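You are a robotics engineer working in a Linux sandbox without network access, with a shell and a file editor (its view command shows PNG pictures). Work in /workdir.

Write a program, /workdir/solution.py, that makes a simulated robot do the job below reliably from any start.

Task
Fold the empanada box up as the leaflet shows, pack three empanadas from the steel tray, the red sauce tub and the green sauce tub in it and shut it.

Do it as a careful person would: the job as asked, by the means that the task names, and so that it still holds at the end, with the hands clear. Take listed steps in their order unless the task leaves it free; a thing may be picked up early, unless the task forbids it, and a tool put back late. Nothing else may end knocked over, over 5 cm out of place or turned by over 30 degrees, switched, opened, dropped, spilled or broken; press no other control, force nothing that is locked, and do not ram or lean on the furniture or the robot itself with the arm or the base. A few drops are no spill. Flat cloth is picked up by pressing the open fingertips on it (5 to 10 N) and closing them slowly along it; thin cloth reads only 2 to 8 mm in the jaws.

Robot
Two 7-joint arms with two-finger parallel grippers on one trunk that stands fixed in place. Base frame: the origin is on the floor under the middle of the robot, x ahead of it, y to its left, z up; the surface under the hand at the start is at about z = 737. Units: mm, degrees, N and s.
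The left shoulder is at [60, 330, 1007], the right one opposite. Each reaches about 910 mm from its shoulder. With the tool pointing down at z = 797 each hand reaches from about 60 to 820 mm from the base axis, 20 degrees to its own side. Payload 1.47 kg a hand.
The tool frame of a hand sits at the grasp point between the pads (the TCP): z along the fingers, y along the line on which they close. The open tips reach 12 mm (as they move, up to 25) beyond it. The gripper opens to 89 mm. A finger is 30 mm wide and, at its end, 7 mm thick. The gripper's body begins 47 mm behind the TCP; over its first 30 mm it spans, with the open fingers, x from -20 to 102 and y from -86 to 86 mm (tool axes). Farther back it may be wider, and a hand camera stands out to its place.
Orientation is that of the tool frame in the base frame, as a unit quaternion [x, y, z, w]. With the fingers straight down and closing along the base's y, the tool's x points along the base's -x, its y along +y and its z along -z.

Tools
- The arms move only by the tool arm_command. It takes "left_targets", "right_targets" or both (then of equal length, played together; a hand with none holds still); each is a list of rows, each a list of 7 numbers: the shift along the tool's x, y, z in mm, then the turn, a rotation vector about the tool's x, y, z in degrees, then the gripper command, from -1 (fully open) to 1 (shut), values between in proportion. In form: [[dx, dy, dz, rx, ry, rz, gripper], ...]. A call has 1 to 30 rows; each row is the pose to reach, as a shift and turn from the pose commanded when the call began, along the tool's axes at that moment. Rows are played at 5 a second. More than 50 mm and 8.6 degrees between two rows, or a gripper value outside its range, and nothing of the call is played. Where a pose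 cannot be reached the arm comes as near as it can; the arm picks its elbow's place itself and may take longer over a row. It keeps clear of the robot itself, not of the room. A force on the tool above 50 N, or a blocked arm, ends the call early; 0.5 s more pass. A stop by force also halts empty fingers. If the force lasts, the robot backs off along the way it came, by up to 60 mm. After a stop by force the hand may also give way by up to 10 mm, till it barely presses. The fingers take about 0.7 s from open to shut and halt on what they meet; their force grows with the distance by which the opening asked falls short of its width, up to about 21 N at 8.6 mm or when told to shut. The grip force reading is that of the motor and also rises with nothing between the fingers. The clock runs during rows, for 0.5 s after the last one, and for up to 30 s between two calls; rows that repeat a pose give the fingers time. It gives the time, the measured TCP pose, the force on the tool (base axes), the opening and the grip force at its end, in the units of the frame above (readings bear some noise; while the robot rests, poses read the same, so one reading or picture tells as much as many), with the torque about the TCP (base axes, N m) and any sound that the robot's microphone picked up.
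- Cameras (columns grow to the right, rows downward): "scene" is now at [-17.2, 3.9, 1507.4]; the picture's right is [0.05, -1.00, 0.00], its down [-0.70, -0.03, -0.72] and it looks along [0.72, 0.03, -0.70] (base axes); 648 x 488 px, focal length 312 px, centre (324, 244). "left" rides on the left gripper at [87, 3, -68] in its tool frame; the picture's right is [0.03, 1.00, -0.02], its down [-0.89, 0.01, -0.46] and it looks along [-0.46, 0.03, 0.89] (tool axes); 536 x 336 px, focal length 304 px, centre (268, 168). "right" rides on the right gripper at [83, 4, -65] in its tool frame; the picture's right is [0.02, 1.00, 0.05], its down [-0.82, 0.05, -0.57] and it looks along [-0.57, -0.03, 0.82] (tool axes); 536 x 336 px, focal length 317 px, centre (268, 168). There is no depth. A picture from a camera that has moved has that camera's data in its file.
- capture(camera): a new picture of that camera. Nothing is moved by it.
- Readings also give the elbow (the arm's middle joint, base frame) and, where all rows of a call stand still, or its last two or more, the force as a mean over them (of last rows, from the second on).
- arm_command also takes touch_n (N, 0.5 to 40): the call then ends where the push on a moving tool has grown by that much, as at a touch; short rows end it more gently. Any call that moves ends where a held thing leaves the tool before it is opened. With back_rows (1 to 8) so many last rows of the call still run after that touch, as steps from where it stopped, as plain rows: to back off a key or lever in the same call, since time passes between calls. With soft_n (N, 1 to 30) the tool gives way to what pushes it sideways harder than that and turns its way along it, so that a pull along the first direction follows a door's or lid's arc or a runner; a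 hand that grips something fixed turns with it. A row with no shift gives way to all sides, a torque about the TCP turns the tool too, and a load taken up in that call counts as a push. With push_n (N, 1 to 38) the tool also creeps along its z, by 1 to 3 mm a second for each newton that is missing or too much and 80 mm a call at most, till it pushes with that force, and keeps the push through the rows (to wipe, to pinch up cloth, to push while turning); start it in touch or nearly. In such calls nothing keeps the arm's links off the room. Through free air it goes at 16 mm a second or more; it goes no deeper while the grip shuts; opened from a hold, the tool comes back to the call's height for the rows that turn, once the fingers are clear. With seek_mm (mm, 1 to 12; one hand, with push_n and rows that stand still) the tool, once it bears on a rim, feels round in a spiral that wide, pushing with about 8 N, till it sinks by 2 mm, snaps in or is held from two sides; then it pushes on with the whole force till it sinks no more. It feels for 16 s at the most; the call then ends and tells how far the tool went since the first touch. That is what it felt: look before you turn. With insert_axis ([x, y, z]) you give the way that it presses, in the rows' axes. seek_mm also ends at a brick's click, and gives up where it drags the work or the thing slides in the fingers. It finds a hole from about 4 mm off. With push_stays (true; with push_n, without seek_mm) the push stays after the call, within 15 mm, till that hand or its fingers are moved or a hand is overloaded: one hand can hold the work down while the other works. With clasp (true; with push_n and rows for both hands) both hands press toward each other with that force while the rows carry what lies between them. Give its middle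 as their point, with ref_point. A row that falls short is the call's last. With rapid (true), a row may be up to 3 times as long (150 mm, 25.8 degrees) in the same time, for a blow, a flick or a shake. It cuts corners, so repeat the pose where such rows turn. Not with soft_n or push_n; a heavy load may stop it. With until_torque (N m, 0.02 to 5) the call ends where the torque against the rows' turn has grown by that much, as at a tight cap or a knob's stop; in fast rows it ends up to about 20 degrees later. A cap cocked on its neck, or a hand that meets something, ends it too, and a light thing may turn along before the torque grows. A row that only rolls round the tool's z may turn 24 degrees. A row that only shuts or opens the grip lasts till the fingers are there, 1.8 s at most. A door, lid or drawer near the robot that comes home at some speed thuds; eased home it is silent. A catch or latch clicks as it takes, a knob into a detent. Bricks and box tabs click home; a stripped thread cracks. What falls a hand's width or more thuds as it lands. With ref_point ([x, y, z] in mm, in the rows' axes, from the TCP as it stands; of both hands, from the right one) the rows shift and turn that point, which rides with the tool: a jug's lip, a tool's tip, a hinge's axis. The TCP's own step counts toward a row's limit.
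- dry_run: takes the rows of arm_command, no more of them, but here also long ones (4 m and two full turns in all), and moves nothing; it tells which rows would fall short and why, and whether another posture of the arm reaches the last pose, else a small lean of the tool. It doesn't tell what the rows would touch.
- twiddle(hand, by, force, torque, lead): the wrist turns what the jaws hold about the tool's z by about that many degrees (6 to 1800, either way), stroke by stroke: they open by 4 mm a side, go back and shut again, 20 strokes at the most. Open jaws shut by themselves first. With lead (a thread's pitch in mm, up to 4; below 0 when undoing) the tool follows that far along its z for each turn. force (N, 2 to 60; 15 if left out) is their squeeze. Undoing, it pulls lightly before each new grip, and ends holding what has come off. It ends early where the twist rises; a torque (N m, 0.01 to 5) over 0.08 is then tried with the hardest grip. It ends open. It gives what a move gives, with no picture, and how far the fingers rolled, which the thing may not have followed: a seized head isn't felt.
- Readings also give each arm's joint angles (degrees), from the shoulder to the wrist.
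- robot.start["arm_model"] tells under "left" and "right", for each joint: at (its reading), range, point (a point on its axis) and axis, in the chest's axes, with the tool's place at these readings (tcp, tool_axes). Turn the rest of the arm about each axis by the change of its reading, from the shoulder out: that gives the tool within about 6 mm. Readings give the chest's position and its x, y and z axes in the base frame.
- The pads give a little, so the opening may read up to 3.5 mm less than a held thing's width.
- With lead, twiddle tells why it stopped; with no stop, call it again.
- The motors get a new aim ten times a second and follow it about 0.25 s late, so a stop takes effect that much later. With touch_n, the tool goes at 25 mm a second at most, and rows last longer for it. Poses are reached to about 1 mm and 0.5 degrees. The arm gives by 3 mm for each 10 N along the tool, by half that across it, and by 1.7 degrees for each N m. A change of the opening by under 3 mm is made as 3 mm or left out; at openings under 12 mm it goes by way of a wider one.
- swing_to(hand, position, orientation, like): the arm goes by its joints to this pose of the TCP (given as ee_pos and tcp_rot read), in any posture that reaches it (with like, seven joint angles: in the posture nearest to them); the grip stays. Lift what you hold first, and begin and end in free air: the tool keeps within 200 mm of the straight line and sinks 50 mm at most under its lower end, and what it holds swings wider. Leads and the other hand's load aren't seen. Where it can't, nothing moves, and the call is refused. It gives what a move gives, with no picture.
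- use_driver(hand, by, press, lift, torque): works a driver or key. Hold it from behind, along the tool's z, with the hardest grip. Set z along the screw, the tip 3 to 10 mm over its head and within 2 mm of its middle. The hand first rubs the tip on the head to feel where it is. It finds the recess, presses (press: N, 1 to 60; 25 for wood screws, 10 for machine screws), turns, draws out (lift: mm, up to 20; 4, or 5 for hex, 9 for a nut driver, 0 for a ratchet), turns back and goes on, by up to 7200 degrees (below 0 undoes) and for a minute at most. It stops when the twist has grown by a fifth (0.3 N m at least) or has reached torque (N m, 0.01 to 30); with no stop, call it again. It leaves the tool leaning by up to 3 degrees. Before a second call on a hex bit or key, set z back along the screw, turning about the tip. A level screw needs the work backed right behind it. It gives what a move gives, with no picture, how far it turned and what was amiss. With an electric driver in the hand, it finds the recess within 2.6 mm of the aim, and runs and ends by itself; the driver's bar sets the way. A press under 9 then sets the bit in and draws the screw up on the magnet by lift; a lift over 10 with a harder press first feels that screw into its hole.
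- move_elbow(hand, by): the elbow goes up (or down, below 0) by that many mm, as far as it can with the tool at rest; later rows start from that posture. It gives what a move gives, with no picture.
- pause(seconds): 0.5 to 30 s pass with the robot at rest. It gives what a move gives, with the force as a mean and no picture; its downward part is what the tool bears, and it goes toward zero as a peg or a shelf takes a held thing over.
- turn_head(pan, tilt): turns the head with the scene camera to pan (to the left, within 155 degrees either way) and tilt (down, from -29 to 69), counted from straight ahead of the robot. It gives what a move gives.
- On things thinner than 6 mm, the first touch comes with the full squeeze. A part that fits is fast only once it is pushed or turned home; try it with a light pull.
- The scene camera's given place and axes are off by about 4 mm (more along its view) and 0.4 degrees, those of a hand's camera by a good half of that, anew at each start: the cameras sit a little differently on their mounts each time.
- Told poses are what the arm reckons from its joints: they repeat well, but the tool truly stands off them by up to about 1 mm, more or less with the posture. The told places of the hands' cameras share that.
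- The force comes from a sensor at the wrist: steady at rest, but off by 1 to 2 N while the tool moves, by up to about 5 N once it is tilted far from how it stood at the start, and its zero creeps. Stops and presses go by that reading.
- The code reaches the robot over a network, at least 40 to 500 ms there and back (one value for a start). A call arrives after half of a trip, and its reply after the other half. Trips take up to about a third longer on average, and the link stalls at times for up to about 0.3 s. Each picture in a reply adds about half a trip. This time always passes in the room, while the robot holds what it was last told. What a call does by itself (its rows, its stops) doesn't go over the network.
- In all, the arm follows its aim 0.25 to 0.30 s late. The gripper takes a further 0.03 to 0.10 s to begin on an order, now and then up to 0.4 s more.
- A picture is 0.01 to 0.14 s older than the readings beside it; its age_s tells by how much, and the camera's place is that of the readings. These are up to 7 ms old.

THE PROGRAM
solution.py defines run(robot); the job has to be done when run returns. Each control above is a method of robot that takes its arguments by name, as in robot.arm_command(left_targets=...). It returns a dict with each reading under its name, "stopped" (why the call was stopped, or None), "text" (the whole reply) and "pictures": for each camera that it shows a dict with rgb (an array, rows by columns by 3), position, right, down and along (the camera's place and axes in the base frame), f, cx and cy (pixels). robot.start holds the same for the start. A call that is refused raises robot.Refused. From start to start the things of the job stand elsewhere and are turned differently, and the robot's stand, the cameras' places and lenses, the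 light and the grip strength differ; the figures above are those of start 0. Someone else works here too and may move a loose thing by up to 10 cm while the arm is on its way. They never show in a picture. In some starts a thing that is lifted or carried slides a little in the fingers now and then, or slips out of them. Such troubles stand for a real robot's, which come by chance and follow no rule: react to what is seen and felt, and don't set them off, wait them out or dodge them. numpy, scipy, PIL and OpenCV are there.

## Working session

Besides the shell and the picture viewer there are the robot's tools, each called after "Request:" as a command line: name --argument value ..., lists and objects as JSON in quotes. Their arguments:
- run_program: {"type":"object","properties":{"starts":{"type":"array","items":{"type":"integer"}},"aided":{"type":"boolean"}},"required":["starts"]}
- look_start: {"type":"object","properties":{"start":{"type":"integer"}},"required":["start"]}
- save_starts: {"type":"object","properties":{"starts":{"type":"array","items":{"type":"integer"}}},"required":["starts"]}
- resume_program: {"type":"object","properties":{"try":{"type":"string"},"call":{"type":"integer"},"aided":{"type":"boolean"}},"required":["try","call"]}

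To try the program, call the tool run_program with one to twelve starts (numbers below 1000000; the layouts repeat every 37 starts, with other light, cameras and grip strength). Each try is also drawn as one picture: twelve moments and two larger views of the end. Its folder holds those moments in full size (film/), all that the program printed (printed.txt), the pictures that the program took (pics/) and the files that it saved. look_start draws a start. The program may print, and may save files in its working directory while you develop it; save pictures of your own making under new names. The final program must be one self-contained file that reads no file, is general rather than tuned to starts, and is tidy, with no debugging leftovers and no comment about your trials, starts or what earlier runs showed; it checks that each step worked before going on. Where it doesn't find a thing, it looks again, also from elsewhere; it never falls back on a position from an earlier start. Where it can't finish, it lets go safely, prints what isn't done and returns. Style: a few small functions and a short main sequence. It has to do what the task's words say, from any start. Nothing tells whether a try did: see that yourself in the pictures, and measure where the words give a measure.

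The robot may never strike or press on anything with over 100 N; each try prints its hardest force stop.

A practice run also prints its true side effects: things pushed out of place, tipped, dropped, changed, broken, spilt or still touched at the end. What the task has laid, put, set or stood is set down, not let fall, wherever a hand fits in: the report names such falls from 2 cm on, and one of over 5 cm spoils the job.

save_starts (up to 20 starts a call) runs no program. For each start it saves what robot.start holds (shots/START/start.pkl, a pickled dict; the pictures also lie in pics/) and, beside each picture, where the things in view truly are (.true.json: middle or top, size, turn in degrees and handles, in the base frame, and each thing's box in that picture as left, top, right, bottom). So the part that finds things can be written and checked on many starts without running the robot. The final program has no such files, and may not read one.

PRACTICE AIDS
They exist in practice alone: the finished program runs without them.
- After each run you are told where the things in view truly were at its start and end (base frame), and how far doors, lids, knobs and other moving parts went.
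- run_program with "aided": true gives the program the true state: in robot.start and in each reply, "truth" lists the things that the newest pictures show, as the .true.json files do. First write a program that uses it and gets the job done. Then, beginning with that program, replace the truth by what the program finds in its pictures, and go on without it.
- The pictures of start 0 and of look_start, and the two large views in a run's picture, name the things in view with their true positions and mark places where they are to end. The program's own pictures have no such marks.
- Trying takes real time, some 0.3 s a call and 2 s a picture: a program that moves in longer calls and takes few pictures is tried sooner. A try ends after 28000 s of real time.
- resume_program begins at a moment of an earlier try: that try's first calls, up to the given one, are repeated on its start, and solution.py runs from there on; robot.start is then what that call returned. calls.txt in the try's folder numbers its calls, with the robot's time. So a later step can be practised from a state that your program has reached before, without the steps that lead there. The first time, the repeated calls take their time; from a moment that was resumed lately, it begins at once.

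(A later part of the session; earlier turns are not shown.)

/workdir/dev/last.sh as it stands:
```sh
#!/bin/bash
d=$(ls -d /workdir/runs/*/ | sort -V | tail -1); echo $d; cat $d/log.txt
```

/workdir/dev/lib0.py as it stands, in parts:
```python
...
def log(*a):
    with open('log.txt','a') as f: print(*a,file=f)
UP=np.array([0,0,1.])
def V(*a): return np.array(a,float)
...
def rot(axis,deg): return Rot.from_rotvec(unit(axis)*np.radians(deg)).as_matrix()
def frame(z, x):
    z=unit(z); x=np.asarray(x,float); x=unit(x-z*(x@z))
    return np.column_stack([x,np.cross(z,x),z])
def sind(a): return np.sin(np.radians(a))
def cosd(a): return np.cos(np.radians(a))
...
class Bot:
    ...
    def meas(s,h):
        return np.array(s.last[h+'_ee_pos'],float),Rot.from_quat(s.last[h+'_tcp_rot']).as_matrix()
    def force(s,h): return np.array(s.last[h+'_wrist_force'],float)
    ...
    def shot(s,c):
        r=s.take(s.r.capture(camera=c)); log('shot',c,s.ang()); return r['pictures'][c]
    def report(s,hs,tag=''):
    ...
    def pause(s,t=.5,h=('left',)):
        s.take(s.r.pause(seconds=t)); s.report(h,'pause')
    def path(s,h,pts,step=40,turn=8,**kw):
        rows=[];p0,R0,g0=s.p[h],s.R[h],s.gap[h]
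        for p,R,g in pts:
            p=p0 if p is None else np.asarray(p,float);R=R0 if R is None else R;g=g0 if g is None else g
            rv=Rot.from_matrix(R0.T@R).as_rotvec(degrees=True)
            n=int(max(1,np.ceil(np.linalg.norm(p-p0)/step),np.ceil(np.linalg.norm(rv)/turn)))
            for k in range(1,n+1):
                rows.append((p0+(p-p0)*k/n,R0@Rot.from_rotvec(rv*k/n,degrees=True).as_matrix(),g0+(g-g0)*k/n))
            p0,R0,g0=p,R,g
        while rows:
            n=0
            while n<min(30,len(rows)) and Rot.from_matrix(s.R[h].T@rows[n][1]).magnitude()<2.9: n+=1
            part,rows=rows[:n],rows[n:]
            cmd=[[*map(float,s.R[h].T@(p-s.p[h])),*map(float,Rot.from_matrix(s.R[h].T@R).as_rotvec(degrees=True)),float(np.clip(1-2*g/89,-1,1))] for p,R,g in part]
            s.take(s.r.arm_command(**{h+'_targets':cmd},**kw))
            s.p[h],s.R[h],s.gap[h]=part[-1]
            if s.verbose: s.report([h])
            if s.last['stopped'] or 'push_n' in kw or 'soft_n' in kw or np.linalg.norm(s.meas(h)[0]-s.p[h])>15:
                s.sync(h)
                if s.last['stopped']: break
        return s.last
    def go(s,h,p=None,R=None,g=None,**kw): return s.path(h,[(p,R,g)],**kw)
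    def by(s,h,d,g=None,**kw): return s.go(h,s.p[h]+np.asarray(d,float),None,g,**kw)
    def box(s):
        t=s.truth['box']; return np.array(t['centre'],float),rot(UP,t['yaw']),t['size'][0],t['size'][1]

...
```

Request:
run_program --starts '[0]' --aided true

```text
start 0: the program ran to its end; ended at 32 s after 15 calls; force stops 0; side effects: eb box is still touched; picture: runs/014_start0/film.png
truly, at the start (base frame, mm): empanada box middle [548.0, 227.0, 738.0], turned -10.0 degrees; empanada middle [579.0, -161.0, 755.0], turned -111.0 degrees; empanada box inside top [548.0, 228.0, 739.0], turned -10.0 degrees; empanada middle [715.0, -198.0, 755.0], turned -110.0 degrees; empanada middle [636.0, -212.0, 755.0], turned -120.0 degrees; sauce tub middle [495.0, -203.0, 755.0], turned -88.0 degrees; sauce tub middle [521.0, -99.0, 755.0], turned -156.0 degrees; empanada box left side middle [416.0, 249.0, 738.0], turned to 0.0 degrees (shut 90.0, open 0.0); empanada box left front ear middle [396.0, 128.0, 738.0], turned to -0.0 degrees (shut 90.0, open 0.0); empanada box front wall middle [527.0, 104.0, 738.0], turned to -0.0 degrees (shut 90.0, open 0.0); empanada box wall top middle [522.0, 74.0, 738.0], turned to -0.0 degrees (shut 90.0, open 0.0); empanada box inner wall middle [516.0, 45.0, 738.0], turned to -0.0 degrees (shut 90.0, open 0.0); steel tray middle [615.0, -180.0, 743.0], turned -104.0 degrees; empanada box left back ear middle [437.0, 370.0, 738.0], turned to 0.0 degrees (shut 90.0, open 0.0); empanada box back wall middle [569.0, 349.0, 738.0], turned to -0.0 degrees (shut 90.0, open 0.0); empanada box right side middle [679.0, 204.0, 738.0], turned to 0.0 degrees (shut 90.0, open 0.0)
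truly, at the end (base frame, mm): empanada box middle [553.0, 232.0, 738.0], turned -10.0 degrees; empanada middle [579.0, -161.0, 755.0], turned -111.0 degrees; empanada box inside top [553.0, 233.0, 739.0], turned -10.0 degrees; empanada middle [715.0, -198.0, 755.0], turned -110.0 degrees; empanada middle [636.0, -212.0, 755.0], turned -120.0 degrees; sauce tub middle [521.0, -99.0, 755.0], turned -156.0 degrees; empanada box right side middle [685.0, 209.0, 738.0], turned to 0.0 degrees (shut 90.0, open 0.0); empanada box left side middle [421.0, 254.0, 738.0], turned to 0.0 degrees (shut 90.0, open 0.0); empanada box right front ear middle [664.0, 88.0, 738.0], turned to 0.0 degrees (shut 90.0, open 0.0); empanada box right back ear middle [705.0, 330.0, 738.0], turned to 0.0 degrees (shut 90.0, open 0.0); empanada box front wall middle [532.0, 109.0, 738.0], turned to 0.0 degrees (shut 90.0, open 0.0); empanada box left back ear middle [442.0, 375.0, 738.0], turned to 0.0 degrees (shut 90.0, open 0.0); empanada box left front ear middle [401.0, 133.0, 738.0], turned to 0.0 degrees (shut 90.0, open 0.0); empanada box back wall middle [574.0, 354.0, 738.0], turned to 0.0 degrees (shut 90.0, open 0.0); empanada box wall top middle [527.0, 79.0, 738.0], turned to -0.0 degrees (shut 90.0, open 0.0); empanada box inner wall middle [522.0, 49.0, 738.0], turned to -0.0 degrees (shut 90.0, open 0.0)
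truly, parts that move: empanada box left side turns from 90 (shut) to 0 (open) degrees: 0 at the start, 0 to 0 on the way, 0 at the end; empanada box left front ear turns from 90 (shut) to 0 (open) degrees: -0 at the start, -0 to -0 on the way, 0 at the end; empanada box front wall turns from 90 (shut) to 0 (open) degrees: -0 at the start, -0 to -0 on the way, 0 at the end; empanada box wall top turns from 90 (shut) to 0 (open) degrees: -0 at the start, -0 to -0 on the way, -0 at the end; empanada box inner wall turns from 90 (shut) to 0 (open) degrees: -0 at the start, -0 to -0 on the way, -0 at the end; empanada box left back ear turns from 90 (shut) to 0 (open) degrees: 0 at the start, 0 to 0 on the way, 0 at the end; empanada box back wall turns from 90 (shut) to 0 (open) degrees: -0 at the start, -0 to -0 on the way, 0 at the end; empanada box right side turns from 90 (shut) to 0 (open) degrees: 0 at the start, 0 to 0 on the way, 0 at the end
```

```bash
cd /workdir; dev/last.sh | sed 's/other F.*//'
```

```text
/workdir/runs/014_start0/
14  r 73.5,2.1,29.5  F -7.6,-9.9,30.0 g0   box(552,230,738)y-10 t0 
shot scene box(552,231,738)y-10 t0
22  l -172.5,-0.2,26.0 e -3.6,-0.3,0.0 F -7.7,-0.3,7.7 g0    
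23  l -167.9,-0.3,41.9   g0   box(553,231,738)y-10 t0 
24  l -161.7,-0.2,55.9  F -0.2,0.5,0.8 g0    
26  l -153.1,0.4,67.4   g0    
28  l -172.3,1.0,67.0   g0    
32 pause l -172.3,0.9,67.1   g0   box(553,232,738)y-10 t0 
```

```bash
cd /workdir; cat dev/lib0.py > solution.py; cat >> solution.py <<'E'
def run(robot):
    b=Bot(robot)
    c,B,W,D=b.box(); X,Y=B[:,0],B[:,1]; zt=737; c[2]=zt; b.ref=(c,B)
    H=56; b.verbose=False
    Rr=frame(Y*sind(30)-UP*cosd(30),Y)
    tip=c+X*85+UP*2.3
    b.go('left',[400,350,900],frame(-UP,-Y),0)
    b.go('right',[450,-200,950],frame(-UP,[0,1,0]),0)
    b.go('right',tip-Rr[:,2]*24+UP*20+Y*10,Rr)
    b.by('right',[0,0,-25],step=4,touch_n=3)
    b.path('right',[(None,None,None)]*8,push_n=30,push_stays=True,insert_axis=list(-Rr[2])); b.report(['right'])
    R0=frame(-UP,-X);P=V(-15,0,24)
    for tilt,follow in((9,0),(16,0),(9,.6)):
        c1=b.box()[0]; c1[2]=zt; b.ref=(c1,B)
        edge=c1-X*(W/2+H)
        R=rot(Y,tilt)@R0
        b.go('left',edge-X*3+UP*15-R@P,R,0); b.go('left')
        b.shot('scene')
        b.by('left',[0,0,-25],step=3,touch_n=2)
        b.by('left',X*7.5,step=3)
        p0=b.p['left']+R@P; out=[]
        def rec():
            F=B.T@b.force('left'); p,Rm=b.meas('left'); q=B.T@(p+Rm@P-c1)-V(-W/2,0,1); a=b.truth['left side']['now']
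            out.append('[a%.0f r%.1f n%.1f F%.1f,%.1f]'%(a,-q[0]*cosd(a)+q[2]*sind(a),q[0]*sind(a)+q[2]*cosd(a),-F[0]*cosd(a)+F[2]*sind(a),F[0]*sind(a)+F[2]*cosd(a)))
            return a
        rec()
        for a in np.arange(1,46,3):
            R=rot(Y,tilt+follow*a)@R0
            b.go('left',p0+UP*(H*sind(a)+2)+X*H*(1-cosd(a))-R@P,R)
            if rec()<a-6: break
        b.by('left',-X*20,step=5); b.pause(3); rec()
        log(tilt,follow,*out)
        a0=b.truth['left side']['now']
        if a0>3: break
    off=R0@P; b.verbose=True
    def at(a,h):
        return c1-X*(W/2+1/sind(a)+(h-1)/np.tan(np.radians(a)))+UP*h-off
    if a0<3: return
    b.go('left',edge-X*3+UP*3-off,R0)
    b.path('left',[(edge+UP*max(3,H*sind(a)-14)+X*H*(1-cosd(a))-off,None,None) for a in np.linspace(a0,50,12)])
    for a in(60,75,90):
        b.go('left',c1-X*(W/2+1+H*cosd(a))+UP*15-off,step=5); b.go('left',edge+UP*15-off,step=10); b.pause(1)
    for a in(100,110,120,130):
        b.go('left',at(90,30));b.go('left',at(a,30),step=5); b.go('left',edge+UP*30-off,step=10); b.pause(1)
    b.pause(10);b.pause(30); b.shot('scene'); b.shot('left'); b.shot('right')
E
```

```text
(no output)
```

Request:
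run_program --starts '[0]' --aided true

```text
start 0: the program ran to its end; ended at 165 s after 85 calls; force stops 0; side effects: eb box is still touched; picture: runs/015_start0/film.png
truly, at the start (base frame, mm): empanada box middle [548.0, 227.0, 738.0], turned -10.0 degrees; empanada middle [579.0, -161.0, 755.0], turned -111.0 degrees; empanada box inside top [548.0, 228.0, 739.0], turned -10.0 degrees; empanada middle [715.0, -198.0, 755.0], turned -110.0 degrees; empanada middle [636.0, -212.0, 755.0], turned -120.0 degrees; sauce tub middle [495.0, -203.0, 755.0], turned -88.0 degrees; sauce tub middle [521.0, -99.0, 755.0], turned -156.0 degrees; empanada box left side middle [416.0, 249.0, 738.0], turned to 0.0 degrees (shut 90.0, open 0.0); empanada box left front ear middle [396.0, 128.0, 738.0], turned to -0.0 degrees (shut 90.0, open 0.0); empanada box front wall middle [527.0, 104.0, 738.0], turned to -0.0 degrees (shut 90.0, open 0.0); empanada box wall top middle [522.0, 74.0, 738.0], turned to -0.0 degrees (shut 90.0, open 0.0); empanada box inner wall middle [516.0, 45.0, 738.0], turned to -0.0 degrees (shut 90.0, open 0.0); steel tray middle [615.0, -180.0, 743.0], turned -104.0 degrees; empanada box left back ear middle [437.0, 370.0, 738.0], turned to 0.0 degrees (shut 90.0, open 0.0); empanada box back wall middle [569.0, 349.0, 738.0], turned to -0.0 degrees (shut 90.0, open 0.0); empanada box right side middle [679.0, 204.0, 738.0], turned to 0.0 degrees (shut 90.0, open 0.0)
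truly, at the end (base frame, mm): empanada box middle [587.0, 227.0, 738.0], turned -9.0 degrees; empanada middle [579.0, -161.0, 755.0], turned -111.0 degrees; empanada box inside top [587.0, 228.0, 739.0], turned -9.0 degrees; empanada middle [636.0, -212.0, 755.0], turned -120.0 degrees; sauce tub middle [521.0, -99.0, 755.0], turned -156.0 degrees; empanada box right side middle [719.0, 207.0, 738.0], turned to 0.2 degrees (shut 90.0, open 0.0); empanada box left side middle [457.0, 247.0, 750.0], turned to 25.2 degrees (shut 90.0, open 0.0); empanada box front wall middle [568.0, 104.0, 738.0], turned to 0.1 degrees (shut 90.0, open 0.0); empanada box right front ear middle [700.0, 86.0, 738.0], turned to 0.1 degrees (shut 90.0, open 0.0); empanada box back wall middle [605.0, 350.0, 738.0], turned to 0.0 degrees (shut 90.0, open 0.0); empanada box left back ear middle [476.0, 368.0, 750.0], turned to -0.0 degrees (shut 90.0, open 0.0); empanada box right back ear middle [737.0, 328.0, 738.0], turned to 0.4 degrees (shut 90.0, open 0.0); empanada box left front ear middle [439.0, 125.0, 750.0], turned to 0.0 degrees (shut 90.0, open 0.0); empanada box wall top middle [563.0, 74.0, 738.0], turned to 0.0 degrees (shut 90.0, open 0.0); empanada box inner wall middle [559.0, 44.0, 738.0], turned to 0.0 degrees (shut 90.0, open 0.0); box leaflet middle [854.0, 252.0, 869.0], turned -97.0 degrees
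truly, parts that move: empanada box left side turns from 90 (shut) to 0 (open) degrees: 0 at the start, 0 to 57.9 on the way, 25.2 at the end; empanada box left front ear turns from 90 (shut) to 0 (open) degrees: -0 at the start, -0 to -0 on the way, 0 at the end; empanada box front wall turns from 90 (shut) to 0 (open) degrees: -0 at the start, -0 to 0.1 on the way, 0.1 at the end; empanada box wall top turns from 90 (shut) to 0 (open) degrees: -0 at the start, -0 to -0 on the way, 0 at the end; empanada box inner wall turns from 90 (shut) to 0 (open) degrees: -0 at the start, -0 to -0 on the way, 0 at the end; empanada box left back ear turns from 90 (shut) to 0 (open) degrees: 0 at the start, 0 to 0 on the way, -0 at the end; empanada box back wall turns from 90 (shut) to 0 (open) degrees: -0 at the start, -0 to -0 on the way, 0 at the end; empanada box right side turns from 90 (shut) to 0 (open) degrees: 0 at the start, 0 to 0.2 on the way, 0.2 at the end
```

```bash
cd /workdir; dev/last.sh | sed 's/other F.*//'
```

```text
/workdir/runs/015_start0/
13  r 87.8,1.7,29.4  F -7.5,-10.0,30.0 g0   box(551,230,738)y-10 t0 
shot scene box(552,230,738)y-10 t0
31 pause l -187.6,0.0,40.4   g0   box(553,231,738)y-9 t0 
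9 0 [a-0 r56.3 n-1.2 F8.1,8.4] [a1 r55.4 n-0.9 F4.8,0.3] [a4 r55.4 n-1.1 F5.2,-0.6] [a8 r55.4 n-0.9 F4.9,-0.8] [a10 r55.1 n-1.0 F4.6,-1.4] [a0 r50.8 n13.1 F-0.2,-0.2] [a0 r71.4 n13.3 F-0.1,0.0]
shot scene 
48 pause l -181.4,0.4,47.1   g0   box(554,232,738)y-10 t0 ls=2 
16 0 [a-0 r56.8 n-0.9 F9.5,5.2] [a1 r56.7 n-1.0 F6.7,-0.1] [a4 r56.3 n-0.9 F6.1,-0.8] [a8 r56.2 n-1.2 F6.0,-1.1] [a10 r56.0 n-1.1 F5.6,-1.6] [a13 r56.1 n-1.0 F5.6,-1.9] [a16 r56.0 n-0.7 F6.0,-2.3] [a2 r49.3 n17.3 F-0.4,0.4] [a2 r69.3 n16.0 F-0.0,0.5]
shot scene 
74 pause l -159.0,1.0,68.4  F 0.1,0.0,0.7 g0   box(555,232,738)y-10 t0 ls=14 
9 0.6 [a2 r56.8 n-3.1 F10.1,5.8] [a4 r56.6 n-3.2 F7.7,0.2] [a6 r56.5 n-3.4 F7.3,-0.0] [a9 r56.7 n-2.9 F8.4,-0.4] [a12 r56.2 n-2.9 F7.3,-1.0] [a15 r55.9 n-3.1 F7.1,-1.6] [a18 r56.1 n-3.1 F6.6,-1.5] [a21 r56.0 n-2.3 F6.5,-1.5] [a24 r55.8 n-1.8 F6.5,-1.6] [a27 r55.8 n-1.5 F6.3,-2.4] [a29 r55.7 n-1.3 F6.3,-1.4] [a32 r55.6 n-0.5 F5.2,-2.3] [a34 r55.6 n0.4 F5.3,-2.0] [a37 r55.4 n0.5 F5.1,-1.7] [a40 r55.3 n1.2 F4.8,-1.7] [a14 r44.9 n28.7 F-0.1,0.1] [a14 r63.3 n24.0 F0.1,0.7]
76  l -178.6,-0.2,27.3   g0    
79  l -158.6,0.5,52.6 e -2.6,0.5,-0.3 F -5.1,0.4,2.8 g0   ls=46 
81  l -149.8,-0.3,39.1  F -3.6,-0.0,1.9 g0   ls=58 
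82  l -175.8,0.5,38.9   g0   ls=26 
84 pause l -175.6,0.5,39.0   g0    
86  l -147.6,-0.4,36.1 e -12.1,-0.4,-2.9 F -26.0,-0.0,11.7 g0   box(577,227,738)y-10 t0 ls=24 
88  l -175.5,-0.2,39.0   g0   ls=26 
90 pause l -175.3,-0.0,39.1   g0    
93  l -135.0,-0.5,35.4 e -14.0,-0.5,-3.6 F -27.5,1.1,11.1 g0   box(590,225,738)y-9 t0 ls=23 
94  l -176.1,0.2,39.2   g0   ls=26 
96 pause l -175.7,0.4,39.3   g0    
97  l -131.8,-0.8,52.7 e -10.8,-0.8,-1.3 F -26.4,0.0,14.4 g0   ls=29 
99  l -116.0,0.5,54.2   g0   ls=25 
101  l -176.9,0.1,53.4   g0    
103 pause l -176.3,-0.0,53.6   g0    
104  l -121.1,0.1,54.2   g0   box(590,226,738)y-9 t0 
105  l -111.6,-0.6,54.1   g0   box(589,226,738)y-9 t0 
108  l -176.0,0.8,53.8   g0    
110 pause l -176.1,0.7,53.8   g0    
111  l -121.0,0.7,54.0   g0    
112  l -104.1,0.3,53.9   g0    
115  l -176.1,0.0,53.7   g0    
116 pause l -175.7,0.3,53.7   g0    
117  l -120.9,0.2,54.7   g0    
119  l -97.1,0.2,53.9   g0    
121  l -175.8,0.1,54.1   g0   box(588,226,738)y-9 t0 
123 pause l -175.4,0.3,54.2   g0    
134 pause l -175.4,0.3,54.2   g0    
164 pause l -175.4,0.3,54.2   g0   box(587,227,738)y-9 t0 
shot scene 
shot left 
shot right 
```

```bash
cd /workdir; grep -n "pause" runs/015_start0/calls.txt | head -5; cat dev/lib0.py > solution.py; cat >> solution.py <<'E'
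def run(robot):
    b=Bot(robot)
    c1,B,W,D=b.box(); X,Y=B[:,0],B[:,1]; zt=737; c1[2]=zt; b.ref=(c1,B)
    H=56
    R0=frame(-UP,-X);P=V(-15,0,24)
    hinge=c1-X*W/2+UP*1
    def pol(a,r,n=0): return hinge-X*(r*cosd(a)-n*sind(a))+UP*(r*sind(a)+n*cosd(a))
    for top,hold in((75,0),(90,0),(90,10),(110,0),(130,0),(150,0),(150,0),(165,0),(175,0),(175,10)):
        a0=b.truth['left side']['now']; b.verbose=False
        pts=[]
        def pose(a):
            lean=np.clip(85-a,0,45); R=rot(Y,-lean)@R0
            if a<90: p=pol(a,H,-1)+R[:,2]*16
            else: p=pol(a,H-16,-1)
            return (p-R@P,R,0)
        p,R,_=pose(a0); b.go('left',p-X*15,R)
        b.path('left',[pose(a) for a in np.linspace(a0,top,int((top-a0)/6)+1)],step=10)
        b.report(['left'],'top%d'%top)
        if hold: b.pause(hold)
        b.path('left',[pose(a) for a in np.linspace(top,max(top-70,45),8)],step=10)
        b.go('left',pol(40,80)-R0@P,R0,step=15); b.report(['left'],'  released')
    b.pause(30); b.shot('scene'); b.shot('left'); b.shot('right')
E
```

```text
17:17 31.1 s pause
31:31 48.4 s pause
53:53 74.3 s pause
58:58 83.5 s pause
61:61 89.5 s pause
```

Request:
resume_program --try "015_start0" --call 58 --aided true

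```text
start 0: the program ran to its end; ended at 234 s after 46 calls; force stops 15, the hardest at 167 N; side effects: the hand isn't clear of eb box; picture: runs/016_start0/film.png
truly, at the start (base frame, mm): empanada box middle [548.0, 227.0, 738.0], turned -10.0 degrees; empanada middle [579.0, -161.0, 755.0], turned -111.0 degrees; empanada box inside top [548.0, 228.0, 739.0], turned -10.0 degrees; empanada middle [715.0, -198.0, 755.0], turned -110.0 degrees; empanada middle [636.0, -212.0, 755.0], turned -120.0 degrees; sauce tub middle [495.0, -203.0, 755.0], turned -88.0 degrees; sauce tub middle [521.0, -99.0, 755.0], turned -156.0 degrees; empanada box left side middle [416.0, 249.0, 738.0], turned to 0.0 degrees (shut 90.0, open 0.0); empanada box left front ear middle [396.0, 128.0, 738.0], turned to -0.0 degrees (shut 90.0, open 0.0); empanada box front wall middle [527.0, 104.0, 738.0], turned to -0.0 degrees (shut 90.0, open 0.0); empanada box wall top middle [522.0, 74.0, 738.0], turned to -0.0 degrees (shut 90.0, open 0.0); empanada box inner wall middle [516.0, 45.0, 738.0], turned to -0.0 degrees (shut 90.0, open 0.0); steel tray middle [615.0, -180.0, 743.0], turned -104.0 degrees; empanada box left back ear middle [437.0, 370.0, 738.0], turned to 0.0 degrees (shut 90.0, open 0.0); empanada box back wall middle [569.0, 349.0, 738.0], turned to -0.0 degrees (shut 90.0, open 0.0); empanada box right side middle [679.0, 204.0, 738.0], turned to 0.0 degrees (shut 90.0, open 0.0)
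truly, at the end (base frame, mm): empanada box middle [634.0, 228.0, 738.0], turned -7.0 degrees; empanada middle [579.0, -161.0, 755.0], turned -111.0 degrees; empanada box inside top [634.0, 229.0, 739.0], turned -7.0 degrees; empanada middle [636.0, -212.0, 755.0], turned -120.0 degrees; sauce tub middle [521.0, -99.0, 755.0], turned -156.0 degrees; empanada box front wall middle [619.0, 104.0, 738.0], turned to 0.0 degrees (shut 90.0, open 0.0); empanada box right side middle [766.0, 212.0, 738.0], turned to 0.5 degrees (shut 90.0, open 0.0); empanada box back wall middle [648.0, 351.0, 738.0], turned to -0.0 degrees (shut 90.0, open 0.0); empanada box left side middle [503.0, 243.0, 747.0], turned to 19.4 degrees (shut 90.0, open 0.0); empanada box wall top middle [615.0, 74.0, 738.0], turned to -0.0 degrees (shut 90.0, open 0.0); empanada box inner wall middle [612.0, 44.0, 738.0], turned to -0.0 degrees (shut 90.0, open 0.0); empanada box left front ear middle [489.0, 121.0, 747.0], turned to 0.0 degrees (shut 90.0, open 0.0); empanada box left back ear middle [517.0, 365.0, 747.0], turned to 0.0 degrees (shut 90.0, open 0.0); empanada box right back ear middle [780.0, 334.0, 738.0], turned to 0.0 degrees (shut 90.0, open 0.0); box leaflet middle [894.0, 254.0, 869.0], turned -97.0 degrees; empanada box lid middle [662.0, 471.0, 738.0], turned to -0.0 degrees (shut 90.0, open 0.0)
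truly, parts that move: empanada box left side turns from 90 (shut) to 0 (open) degrees: 0 at the start, 0 to 57.9 on the way, 19.4 at the end; empanada box left front ear turns from 90 (shut) to 0 (open) degrees: -0 at the start, -0 to -0 on the way, 0 at the end; empanada box front wall turns from 90 (shut) to 0 (open) degrees: -0 at the start, -0 to -0 on the way, 0 at the end; empanada box wall top turns from 90 (shut) to 0 (open) degrees: -0 at the start, -0 to -0 on the way, -0 at the end; empanada box inner wall turns from 90 (shut) to 0 (open) degrees: -0 at the start, -0 to -0 on the way, -0 at the end; empanada box left back ear turns from 90 (shut) to 0 (open) degrees: 0 at the start, 0 to 0 on the way, 0 at the end; empanada box back wall turns from 90 (shut) to 0 (open) degrees: -0 at the start, -0 to -0 on the way, -0 at the end; empanada box right side turns from 90 (shut) to 0 (open) degrees: 0 at the start, 0 to 1.1 on the way, 0.5 at the end
```

```bash
cd /workdir; dev/last.sh
```

```text
/workdir/runs/016_start0/
87 top75 l -180.6,-0.7,28.1  F -0.3,-0.1,1.6 g0 stopped in row 5 (left hand): the force on the tool passed its limit at 57 N (the readings are from after the stop); the commanded pose is now the measured one {'stops so far': '2, the hardest at 57 N'} box(556,232,738)y-10 t0 ls=26 other F -0.2,-0.4,2.8
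93   released l -182.6,-0.1,76.3 e -1.3,-0.1,-0.1  g0  {'stops so far': '2, the hardest at 57 N'} box(571,232,738)y-10 t0 ls=27 rs=1 other F -0.3,-0.8,3.5
98 top90 l -121.4,0.0,65.0  F -1.0,-0.6,0.1 g0  {'stops so far': '3, the hardest at 76 N'} box(593,231,738)y-9 t0 ls=48 
103   released l -181.8,0.0,76.3   g0  {'stops so far': '3, the hardest at 76 N'} ls=26 
108 top90 l -121.0,-0.3,64.5   g0  {'stops so far': '4, the hardest at 76 N'} box(593,232,738)y-9 t0 
119 pause l -121.0,-0.2,64.5   g0  {'stops so far': '4, the hardest at 76 N'}  
123   released l -180.7,-0.1,76.3  F 0.4,-0.6,0.3 g0  {'stops so far': '4, the hardest at 76 N'}  
127 top110 l -177.0,-3.6,27.7  F 0.7,-1.4,0.2 g0 stopped in row 5 (left hand): the force on the tool passed its limit at 54 N (the readings are from after the stop); the commanded pose is now the measured one {'stops so far': '5, the hardest at 76 N'}  
133   released l -181.1,0.2,76.3   g0  {'stops so far': '5, the hardest at 76 N'}  
142 top130 l -95.3,0.4,56.3   g0  {'stops so far': '6, the hardest at 167 N'}  
146   released l -181.7,0.3,76.7  F 0.8,-0.2,0.1 g0  {'stops so far': '6, the hardest at 167 N'}  
154 top150 l -85.3,-0.2,45.3  F 0.7,0.0,0.1 g0  {'stops so far': '7, the hardest at 167 N'}  
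158   released l -180.7,0.0,77.2   g0  {'stops so far': '7, the hardest at 167 N'}  
161 top150 l -182.5,0.7,28.0  F -0.0,0.2,1.5 g0 stopped in row 3 (left hand): the force on the tool passed its limit at 53 N (the readings are from after the stop); the commanded pose is now the measured one {'stops so far': '9, the hardest at 167 N'}  
167   released l -181.3,0.4,76.3   g0  {'stops so far': '9, the hardest at 167 N'} box(634,227,738)y-7 t0 rs=0 
175 top165 l -81.8,-0.1,36.7   g0  {'stops so far': '9, the hardest at 167 N'} ls=11 
179   released l -180.9,-0.2,76.1   g0  {'stops so far': '9, the hardest at 167 N'} ls=19 
182 top175 l -186.6,2.1,28.5  F 1.3,-0.2,-0.7 g0 stopped in row 4 (left hand): the force on the tool passed its limit at 71 N (the readings are from after the stop); the commanded pose is now the measured one {'stops so far': '11, the hardest at 167 N'} box(634,228,738)y-7 t0 
185   released l -181.2,-0.1,76.5   g0  {'stops so far': '12, the hardest at 167 N'}  
189 top175 l -188.4,2.8,28.5  F 1.2,-0.8,0.5 g0 stopped in row 2 (left hand): the force on the tool passed its limit at 78 N (the readings are from after the stop); the commanded pose is now the measured one {'stops so far': '14, the hardest at 167 N'}  
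199 pause l -188.6,3.0,28.4  F 0.6,-0.6,-0.5 g0  {'stops so far': '14, the hardest at 167 N'}  
203   released l -180.9,-0.2,76.1   g0  {'stops so far': '15, the hardest at 167 N'}  
233 pause l -180.6,0.0,75.9   g0  {'stops so far': '15, the hardest at 167 N'}  
shot scene 
shot left 
shot right 
```

```bash
cd /workdir; python3 - <<'E'
s=open('dev/lib0.py').read()
s=s.replace("            if s.verbose: s.report([h])\n","""            if s.verbose: s.report([h])
            if s.last['stopped'] and 'as much as was asked' not in s.last['stopped']:
                s.report([h],'ABORT'); raise RuntimeError('stop')
""")
open('dev/lib0.py','w').write(s)
E
cat dev/lib0.py > solution.py; cat >> solution.py <<'E'
def run(robot):
    b=Bot(robot)
    c1,B,W,D=b.box(); X,Y=B[:,0],B[:,1]; zt=737; c1[2]=zt; b.ref=(c1,B)
    H=56
    R0=frame(-UP,-X);P=V(-15,0,24)
    def pol(a,r,n=0): return hinge-X*(r*cosd(a)-n*sind(a))+UP*(r*sind(a)+n*cosd(a))
    for top,hold in((75,0),(90,0),(90,10),(110,0),(130,0),(150,0),(150,0),(165,0),(173,0),(173,10)):
        c1=b.box()[0]; c1[2]=zt; hinge=c1-X*W/2+UP*1
        a0=b.truth['left side']['now']; b.verbose=False
        def pose(a):
            R=R0
            if a<90: p=pol(a,H,-1)+R[:,2]*16
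            else: p=pol(a,H-16,-1)
            return (p-R@P,R,0)
        p,R,_=pose(a0); b.go('left',p-X*15,R)
        b.path('left',[pose(a) for a in np.linspace(a0,top,int((top-a0)/5)+1)],step=10)
        b.report(['left'],'top%d'%top)
        if hold: b.pause(hold)
        b.path('left',[pose(a) for a in np.linspace(top,max(top-70,45),8)],step=10)
        b.go('left',pol(40,80)-R0@P,R0,step=15); b.report(['left'],'  released')
    b.pause(30); b.shot('scene'); b.shot('left'); b.shot('right')
E
```

```text
(no output)
```

Request:
resume_program --try "015_start0" --call 58 --aided true

```text
start 0: the program ran to its end; ended at 221 s after 46 calls; force stops 0; side effects: eb box is still touched; picture: runs/017_start0/film.png
truly, at the start (base frame, mm): empanada box middle [548.0, 227.0, 738.0], turned -10.0 degrees; empanada middle [579.0, -161.0, 755.0], turned -111.0 degrees; empanada box inside top [548.0, 228.0, 739.0], turned -10.0 degrees; empanada middle [715.0, -198.0, 755.0], turned -110.0 degrees; empanada middle [636.0, -212.0, 755.0], turned -120.0 degrees; sauce tub middle [495.0, -203.0, 755.0], turned -88.0 degrees; sauce tub middle [521.0, -99.0, 755.0], turned -156.0 degrees; empanada box left side middle [416.0, 249.0, 738.0], turned to 0.0 degrees (shut 90.0, open 0.0); empanada box left front ear middle [396.0, 128.0, 738.0], turned to -0.0 degrees (shut 90.0, open 0.0); empanada box front wall middle [527.0, 104.0, 738.0], turned to -0.0 degrees (shut 90.0, open 0.0); empanada box wall top middle [522.0, 74.0, 738.0], turned to -0.0 degrees (shut 90.0, open 0.0); empanada box inner wall middle [516.0, 45.0, 738.0], turned to -0.0 degrees (shut 90.0, open 0.0); steel tray middle [615.0, -180.0, 743.0], turned -104.0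 degrees; empanada box left back ear middle [437.0, 370.0, 738.0], turned to 0.0 degrees (shut 90.0, open 0.0); empanada box back wall middle [569.0, 349.0, 738.0], turned to -0.0 degrees (shut 90.0, open 0.0); empanada box right side middle [679.0, 204.0, 738.0], turned to 0.0 degrees (shut 90.0, open 0.0)
truly, at the end (base frame, mm): empanada box middle [556.0, 233.0, 738.0], turned -10.0 degrees; empanada middle [579.0, -161.0, 755.0], turned -111.0 degrees; empanada box inside top [556.0, 234.0, 739.0], turned -10.0 degrees; empanada middle [636.0, -212.0, 755.0], turned -120.0 degrees; sauce tub middle [521.0, -99.0, 755.0], turned -156.0 degrees; empanada box right side middle [687.0, 210.0, 738.0], turned to 0.0 degrees (shut 90.0, open 0.0); empanada box left side middle [456.0, 250.0, 766.0], turned to 99.0 degrees (shut 90.0, open 0.0); empanada box right front ear middle [667.0, 89.0, 738.0], turned to -0.0 degrees (shut 90.0, open 0.0); empanada box left back ear middle [455.0, 365.0, 769.0], turned to -46.9 degrees (shut 90.0, open 0.0); empanada box right back ear middle [708.0, 331.0, 738.0], turned to 0.0 degrees (shut 90.0, open 0.0); empanada box left front ear middle [417.0, 141.0, 769.0], turned to -46.8 degrees (shut 90.0, open 0.0); empanada box front wall middle [535.0, 110.0, 738.0], turned to 0.0 degrees (shut 90.0, open 0.0); empanada box back wall middle [577.0, 355.0, 738.0], turned to 0.0 degrees (shut 90.0, open 0.0); empanada box wall top middle [530.0, 80.0, 738.0], turned to -0.0 degrees (shut 90.0, open 0.0); empanada box inner wall middle [525.0, 50.0, 738.0], turned to -0.0 degrees (shut 90.0, open 0.0); box leaflet middle [850.0, 253.0, 869.0], turned -97.0 degrees
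truly, parts that move: empanada box left side turns from 90 (shut) to 0 (open) degrees: 0 at the start, 0 to 165.3 on the way, 99 at the end; empanada box left front ear turns from 90 (shut) to 0 (open) degrees: -0 at the start, -82 to -0 on the way, -46.8 at the end; empanada box front wall turns from 90 (shut) to 0 (open) degrees: -0 at the start, -0 to -0 on the way, 0 at the end; empanada box wall top turns from 90 (shut) to 0 (open) degrees: -0 at the start, -0 to -0 on the way, -0 at the end; empanada box inner wall turns from 90 (shut) to 0 (open) degrees: -0 at the start, -0 to -0 on the way, -0 at the end; empanada box left back ear turns from 90 (shut) to 0 (open) degrees: 0 at the start, -82 to 0 on the way, -46.9 at the end; empanada box back wall turns from 90 (shut) to 0 (open) degrees: -0 at the start, -0 to -0 on the way, 0 at the end; empanada box right side turns from 90 (shut) to 0 (open) degrees: 0 at the start, 0 to 0 on the way, 0 at the end
```

```bash
cd /workdir; dev/last.sh
```

```text
/workdir/runs/017_start0/
87 top75 l -135.9,0.0,62.5  F -1.5,-0.6,-0.7 g0   box(555,232,738)y-10 t0 ls=75 other F -0.3,-3.0,28.7
91   released l -181.4,-0.6,76.4   g0   ls=36 other F -0.2,-3.0,28.8
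95 top90 l -121.3,0.0,64.5  F -1.4,-0.0,-0.4 g0   ls=90 other F -0.1,-2.4,28.5
99   released l -181.9,-0.1,76.3   g0   ls=44 other F -0.0,-2.7,28.7
102 top90 l -122.0,-0.1,64.4  F -1.5,-0.9,-0.3 g0   ls=89 other F 0.1,-2.6,28.4
113 pause l -122.0,0.1,64.5  F -1.0,-0.1,-0.2 g0    other F 0.0,-2.5,28.6
117   released l -181.9,-0.4,76.0   g0   box(555,233,738)y-10 t0 ls=51 other F 0.7,-1.7,29.2
121 top110 l -107.5,1.0,62.4  F -1.6,-1.1,0.8 g0   ls=109 other F 1.5,-0.8,28.6
124   released l -181.8,0.5,76.3  F 0.5,-0.6,0.4 g0   box(556,233,738)y-10 t0 ls=56 other F 0.8,-1.9,29.4
129 top130 l -95.1,1.6,55.9  F -1.4,0.3,0.9 g0   ls=130 other F 0.8,-1.5,29.2
133   released l -180.9,0.7,76.0   g0   ls=67 other F 0.9,-1.6,29.2
138 top150 l -87.1,1.3,47.1 e -2.1,0.1,1.2 F -6.7,1.3,7.4 g0   lbe=-17 lfe=-17 ls=147 other F 1.5,-1.0,28.8
142   released l -180.9,1.4,76.7   g0   lbe=-6 lfe=-6 ls=76 other F 1.1,-1.2,29.1
147 top150 l -87.0,1.4,47.1 e -1.9,0.3,1.2 F -5.5,0.7,7.3 g0   lbe=-18 lfe=-18 ls=147 other F 1.1,-1.1,29.2
151   released l -180.6,1.1,76.4   g0   lbe=-6 lfe=-6 ls=80 other F 1.2,-1.5,29.1
156 top165 l -83.3,1.2,40.3 e -2.5,0.0,4.0 F -8.8,1.1,13.5 g0   lbe=-51 lfe=-51 ls=158 other F 1.5,-0.8,29.0
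160   released l -181.0,0.7,76.5   g0   lbe=-33 lfe=-33 ls=87 other F 1.0,-1.5,29.5
166 top173 l -81.3,1.7,35.5 e -1.7,0.5,4.6 F -10.2,2.0,17.2 g0   lbe=-82 lfe=-75 ls=165 other F 1.8,-0.5,28.5
170   released l -180.3,1.1,76.8   g0   lbe=-40 lfe=-37 ls=92 other F 1.1,-1.2,29.0
175 top173 l -81.7,1.3,35.5 e -2.1,0.2,4.6 F -10.5,0.9,18.3 g0   lbe=-82 lfe=-76 ls=165 other F 2.0,-0.4,28.4
186 pause l -81.3,1.4,35.3 e -1.7,0.2,4.4 F -9.1,0.8,16.7 g0   lfe=-82 other F 2.2,-0.2,28.3
190   released l -180.9,1.2,76.6   g0   lbe=-47 lfe=-47 ls=99 other F 1.4,-1.4,29.0
221 pause l -180.6,1.5,76.5   g0    other F 1.1,-1.1,29.1
shot scene 
shot left 
shot right 
```

```bash
cd /workdir; cat > dev/ortho.py <<'E'
import numpy as np,cv2,pickle,json,sys
def proj(pic,P):
    d=P-np.array(pic['position']); z=d@np.array(pic['along'])
    return pic['cx']+pic['f']*(d@np.array(pic['right']))/z, pic['cy']+pic['f']*(d@np.array(pic['down']))/z
def truth(s):
    d={}
    for c in ['scene','left','right']:
        for t in json.load(open(f'shots/{s}/pics/000_{c}.true.json'))['things']: d.setdefault(t['name'],{})[tuple(t.get('centre',t.get('top')))]=t
    return {k:list(v.values()) for k,v in d.items()}
if __name__=='__main__':
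    ims=[]
    for s in map(int,sys.argv[1:]):
        st=pickle.load(open(f'shots/{s}/start.pkl','rb')); pic=st['pictures']['scene']; z=truth(s)['empanada box'][0]['foot_top_z'][0]
        xs=np.arange(1050,50,-3.);ys=np.arange(950,-500,-3.)
        P=np.stack([*np.meshgrid(xs,ys,indexing='ij'),np.full((len(xs),len(ys)),z)],-1)
        u,v=proj(pic,P); im=cv2.remap(pic['rgb'],u.astype('f4'),v.astype('f4'),cv2.INTER_LINEAR)
        for y in(330,-330): cv2.circle(im,(int((950-y)/3),int(990/3)),6,(255,0,0),-1); cv2.circle(im,(int((950-y)/3),int(990/3)),int(710/3),(255,0,0),1)
        cv2.putText(im,str(s),(5,25),0,1,(255,255,0),2); ims.append(im)
    while len(ims)%4: ims.append(ims[0]*0)
    cv2.imwrite('pics/a.png',np.vstack([np.hstack(ims[i:i+4]) for i in range(0,len(ims),4)])[...,::-1])
E
python3 dev/ortho.py 0 1 2 3 4 5 6 7 8 9 10 11
```

```text
(no output)
```

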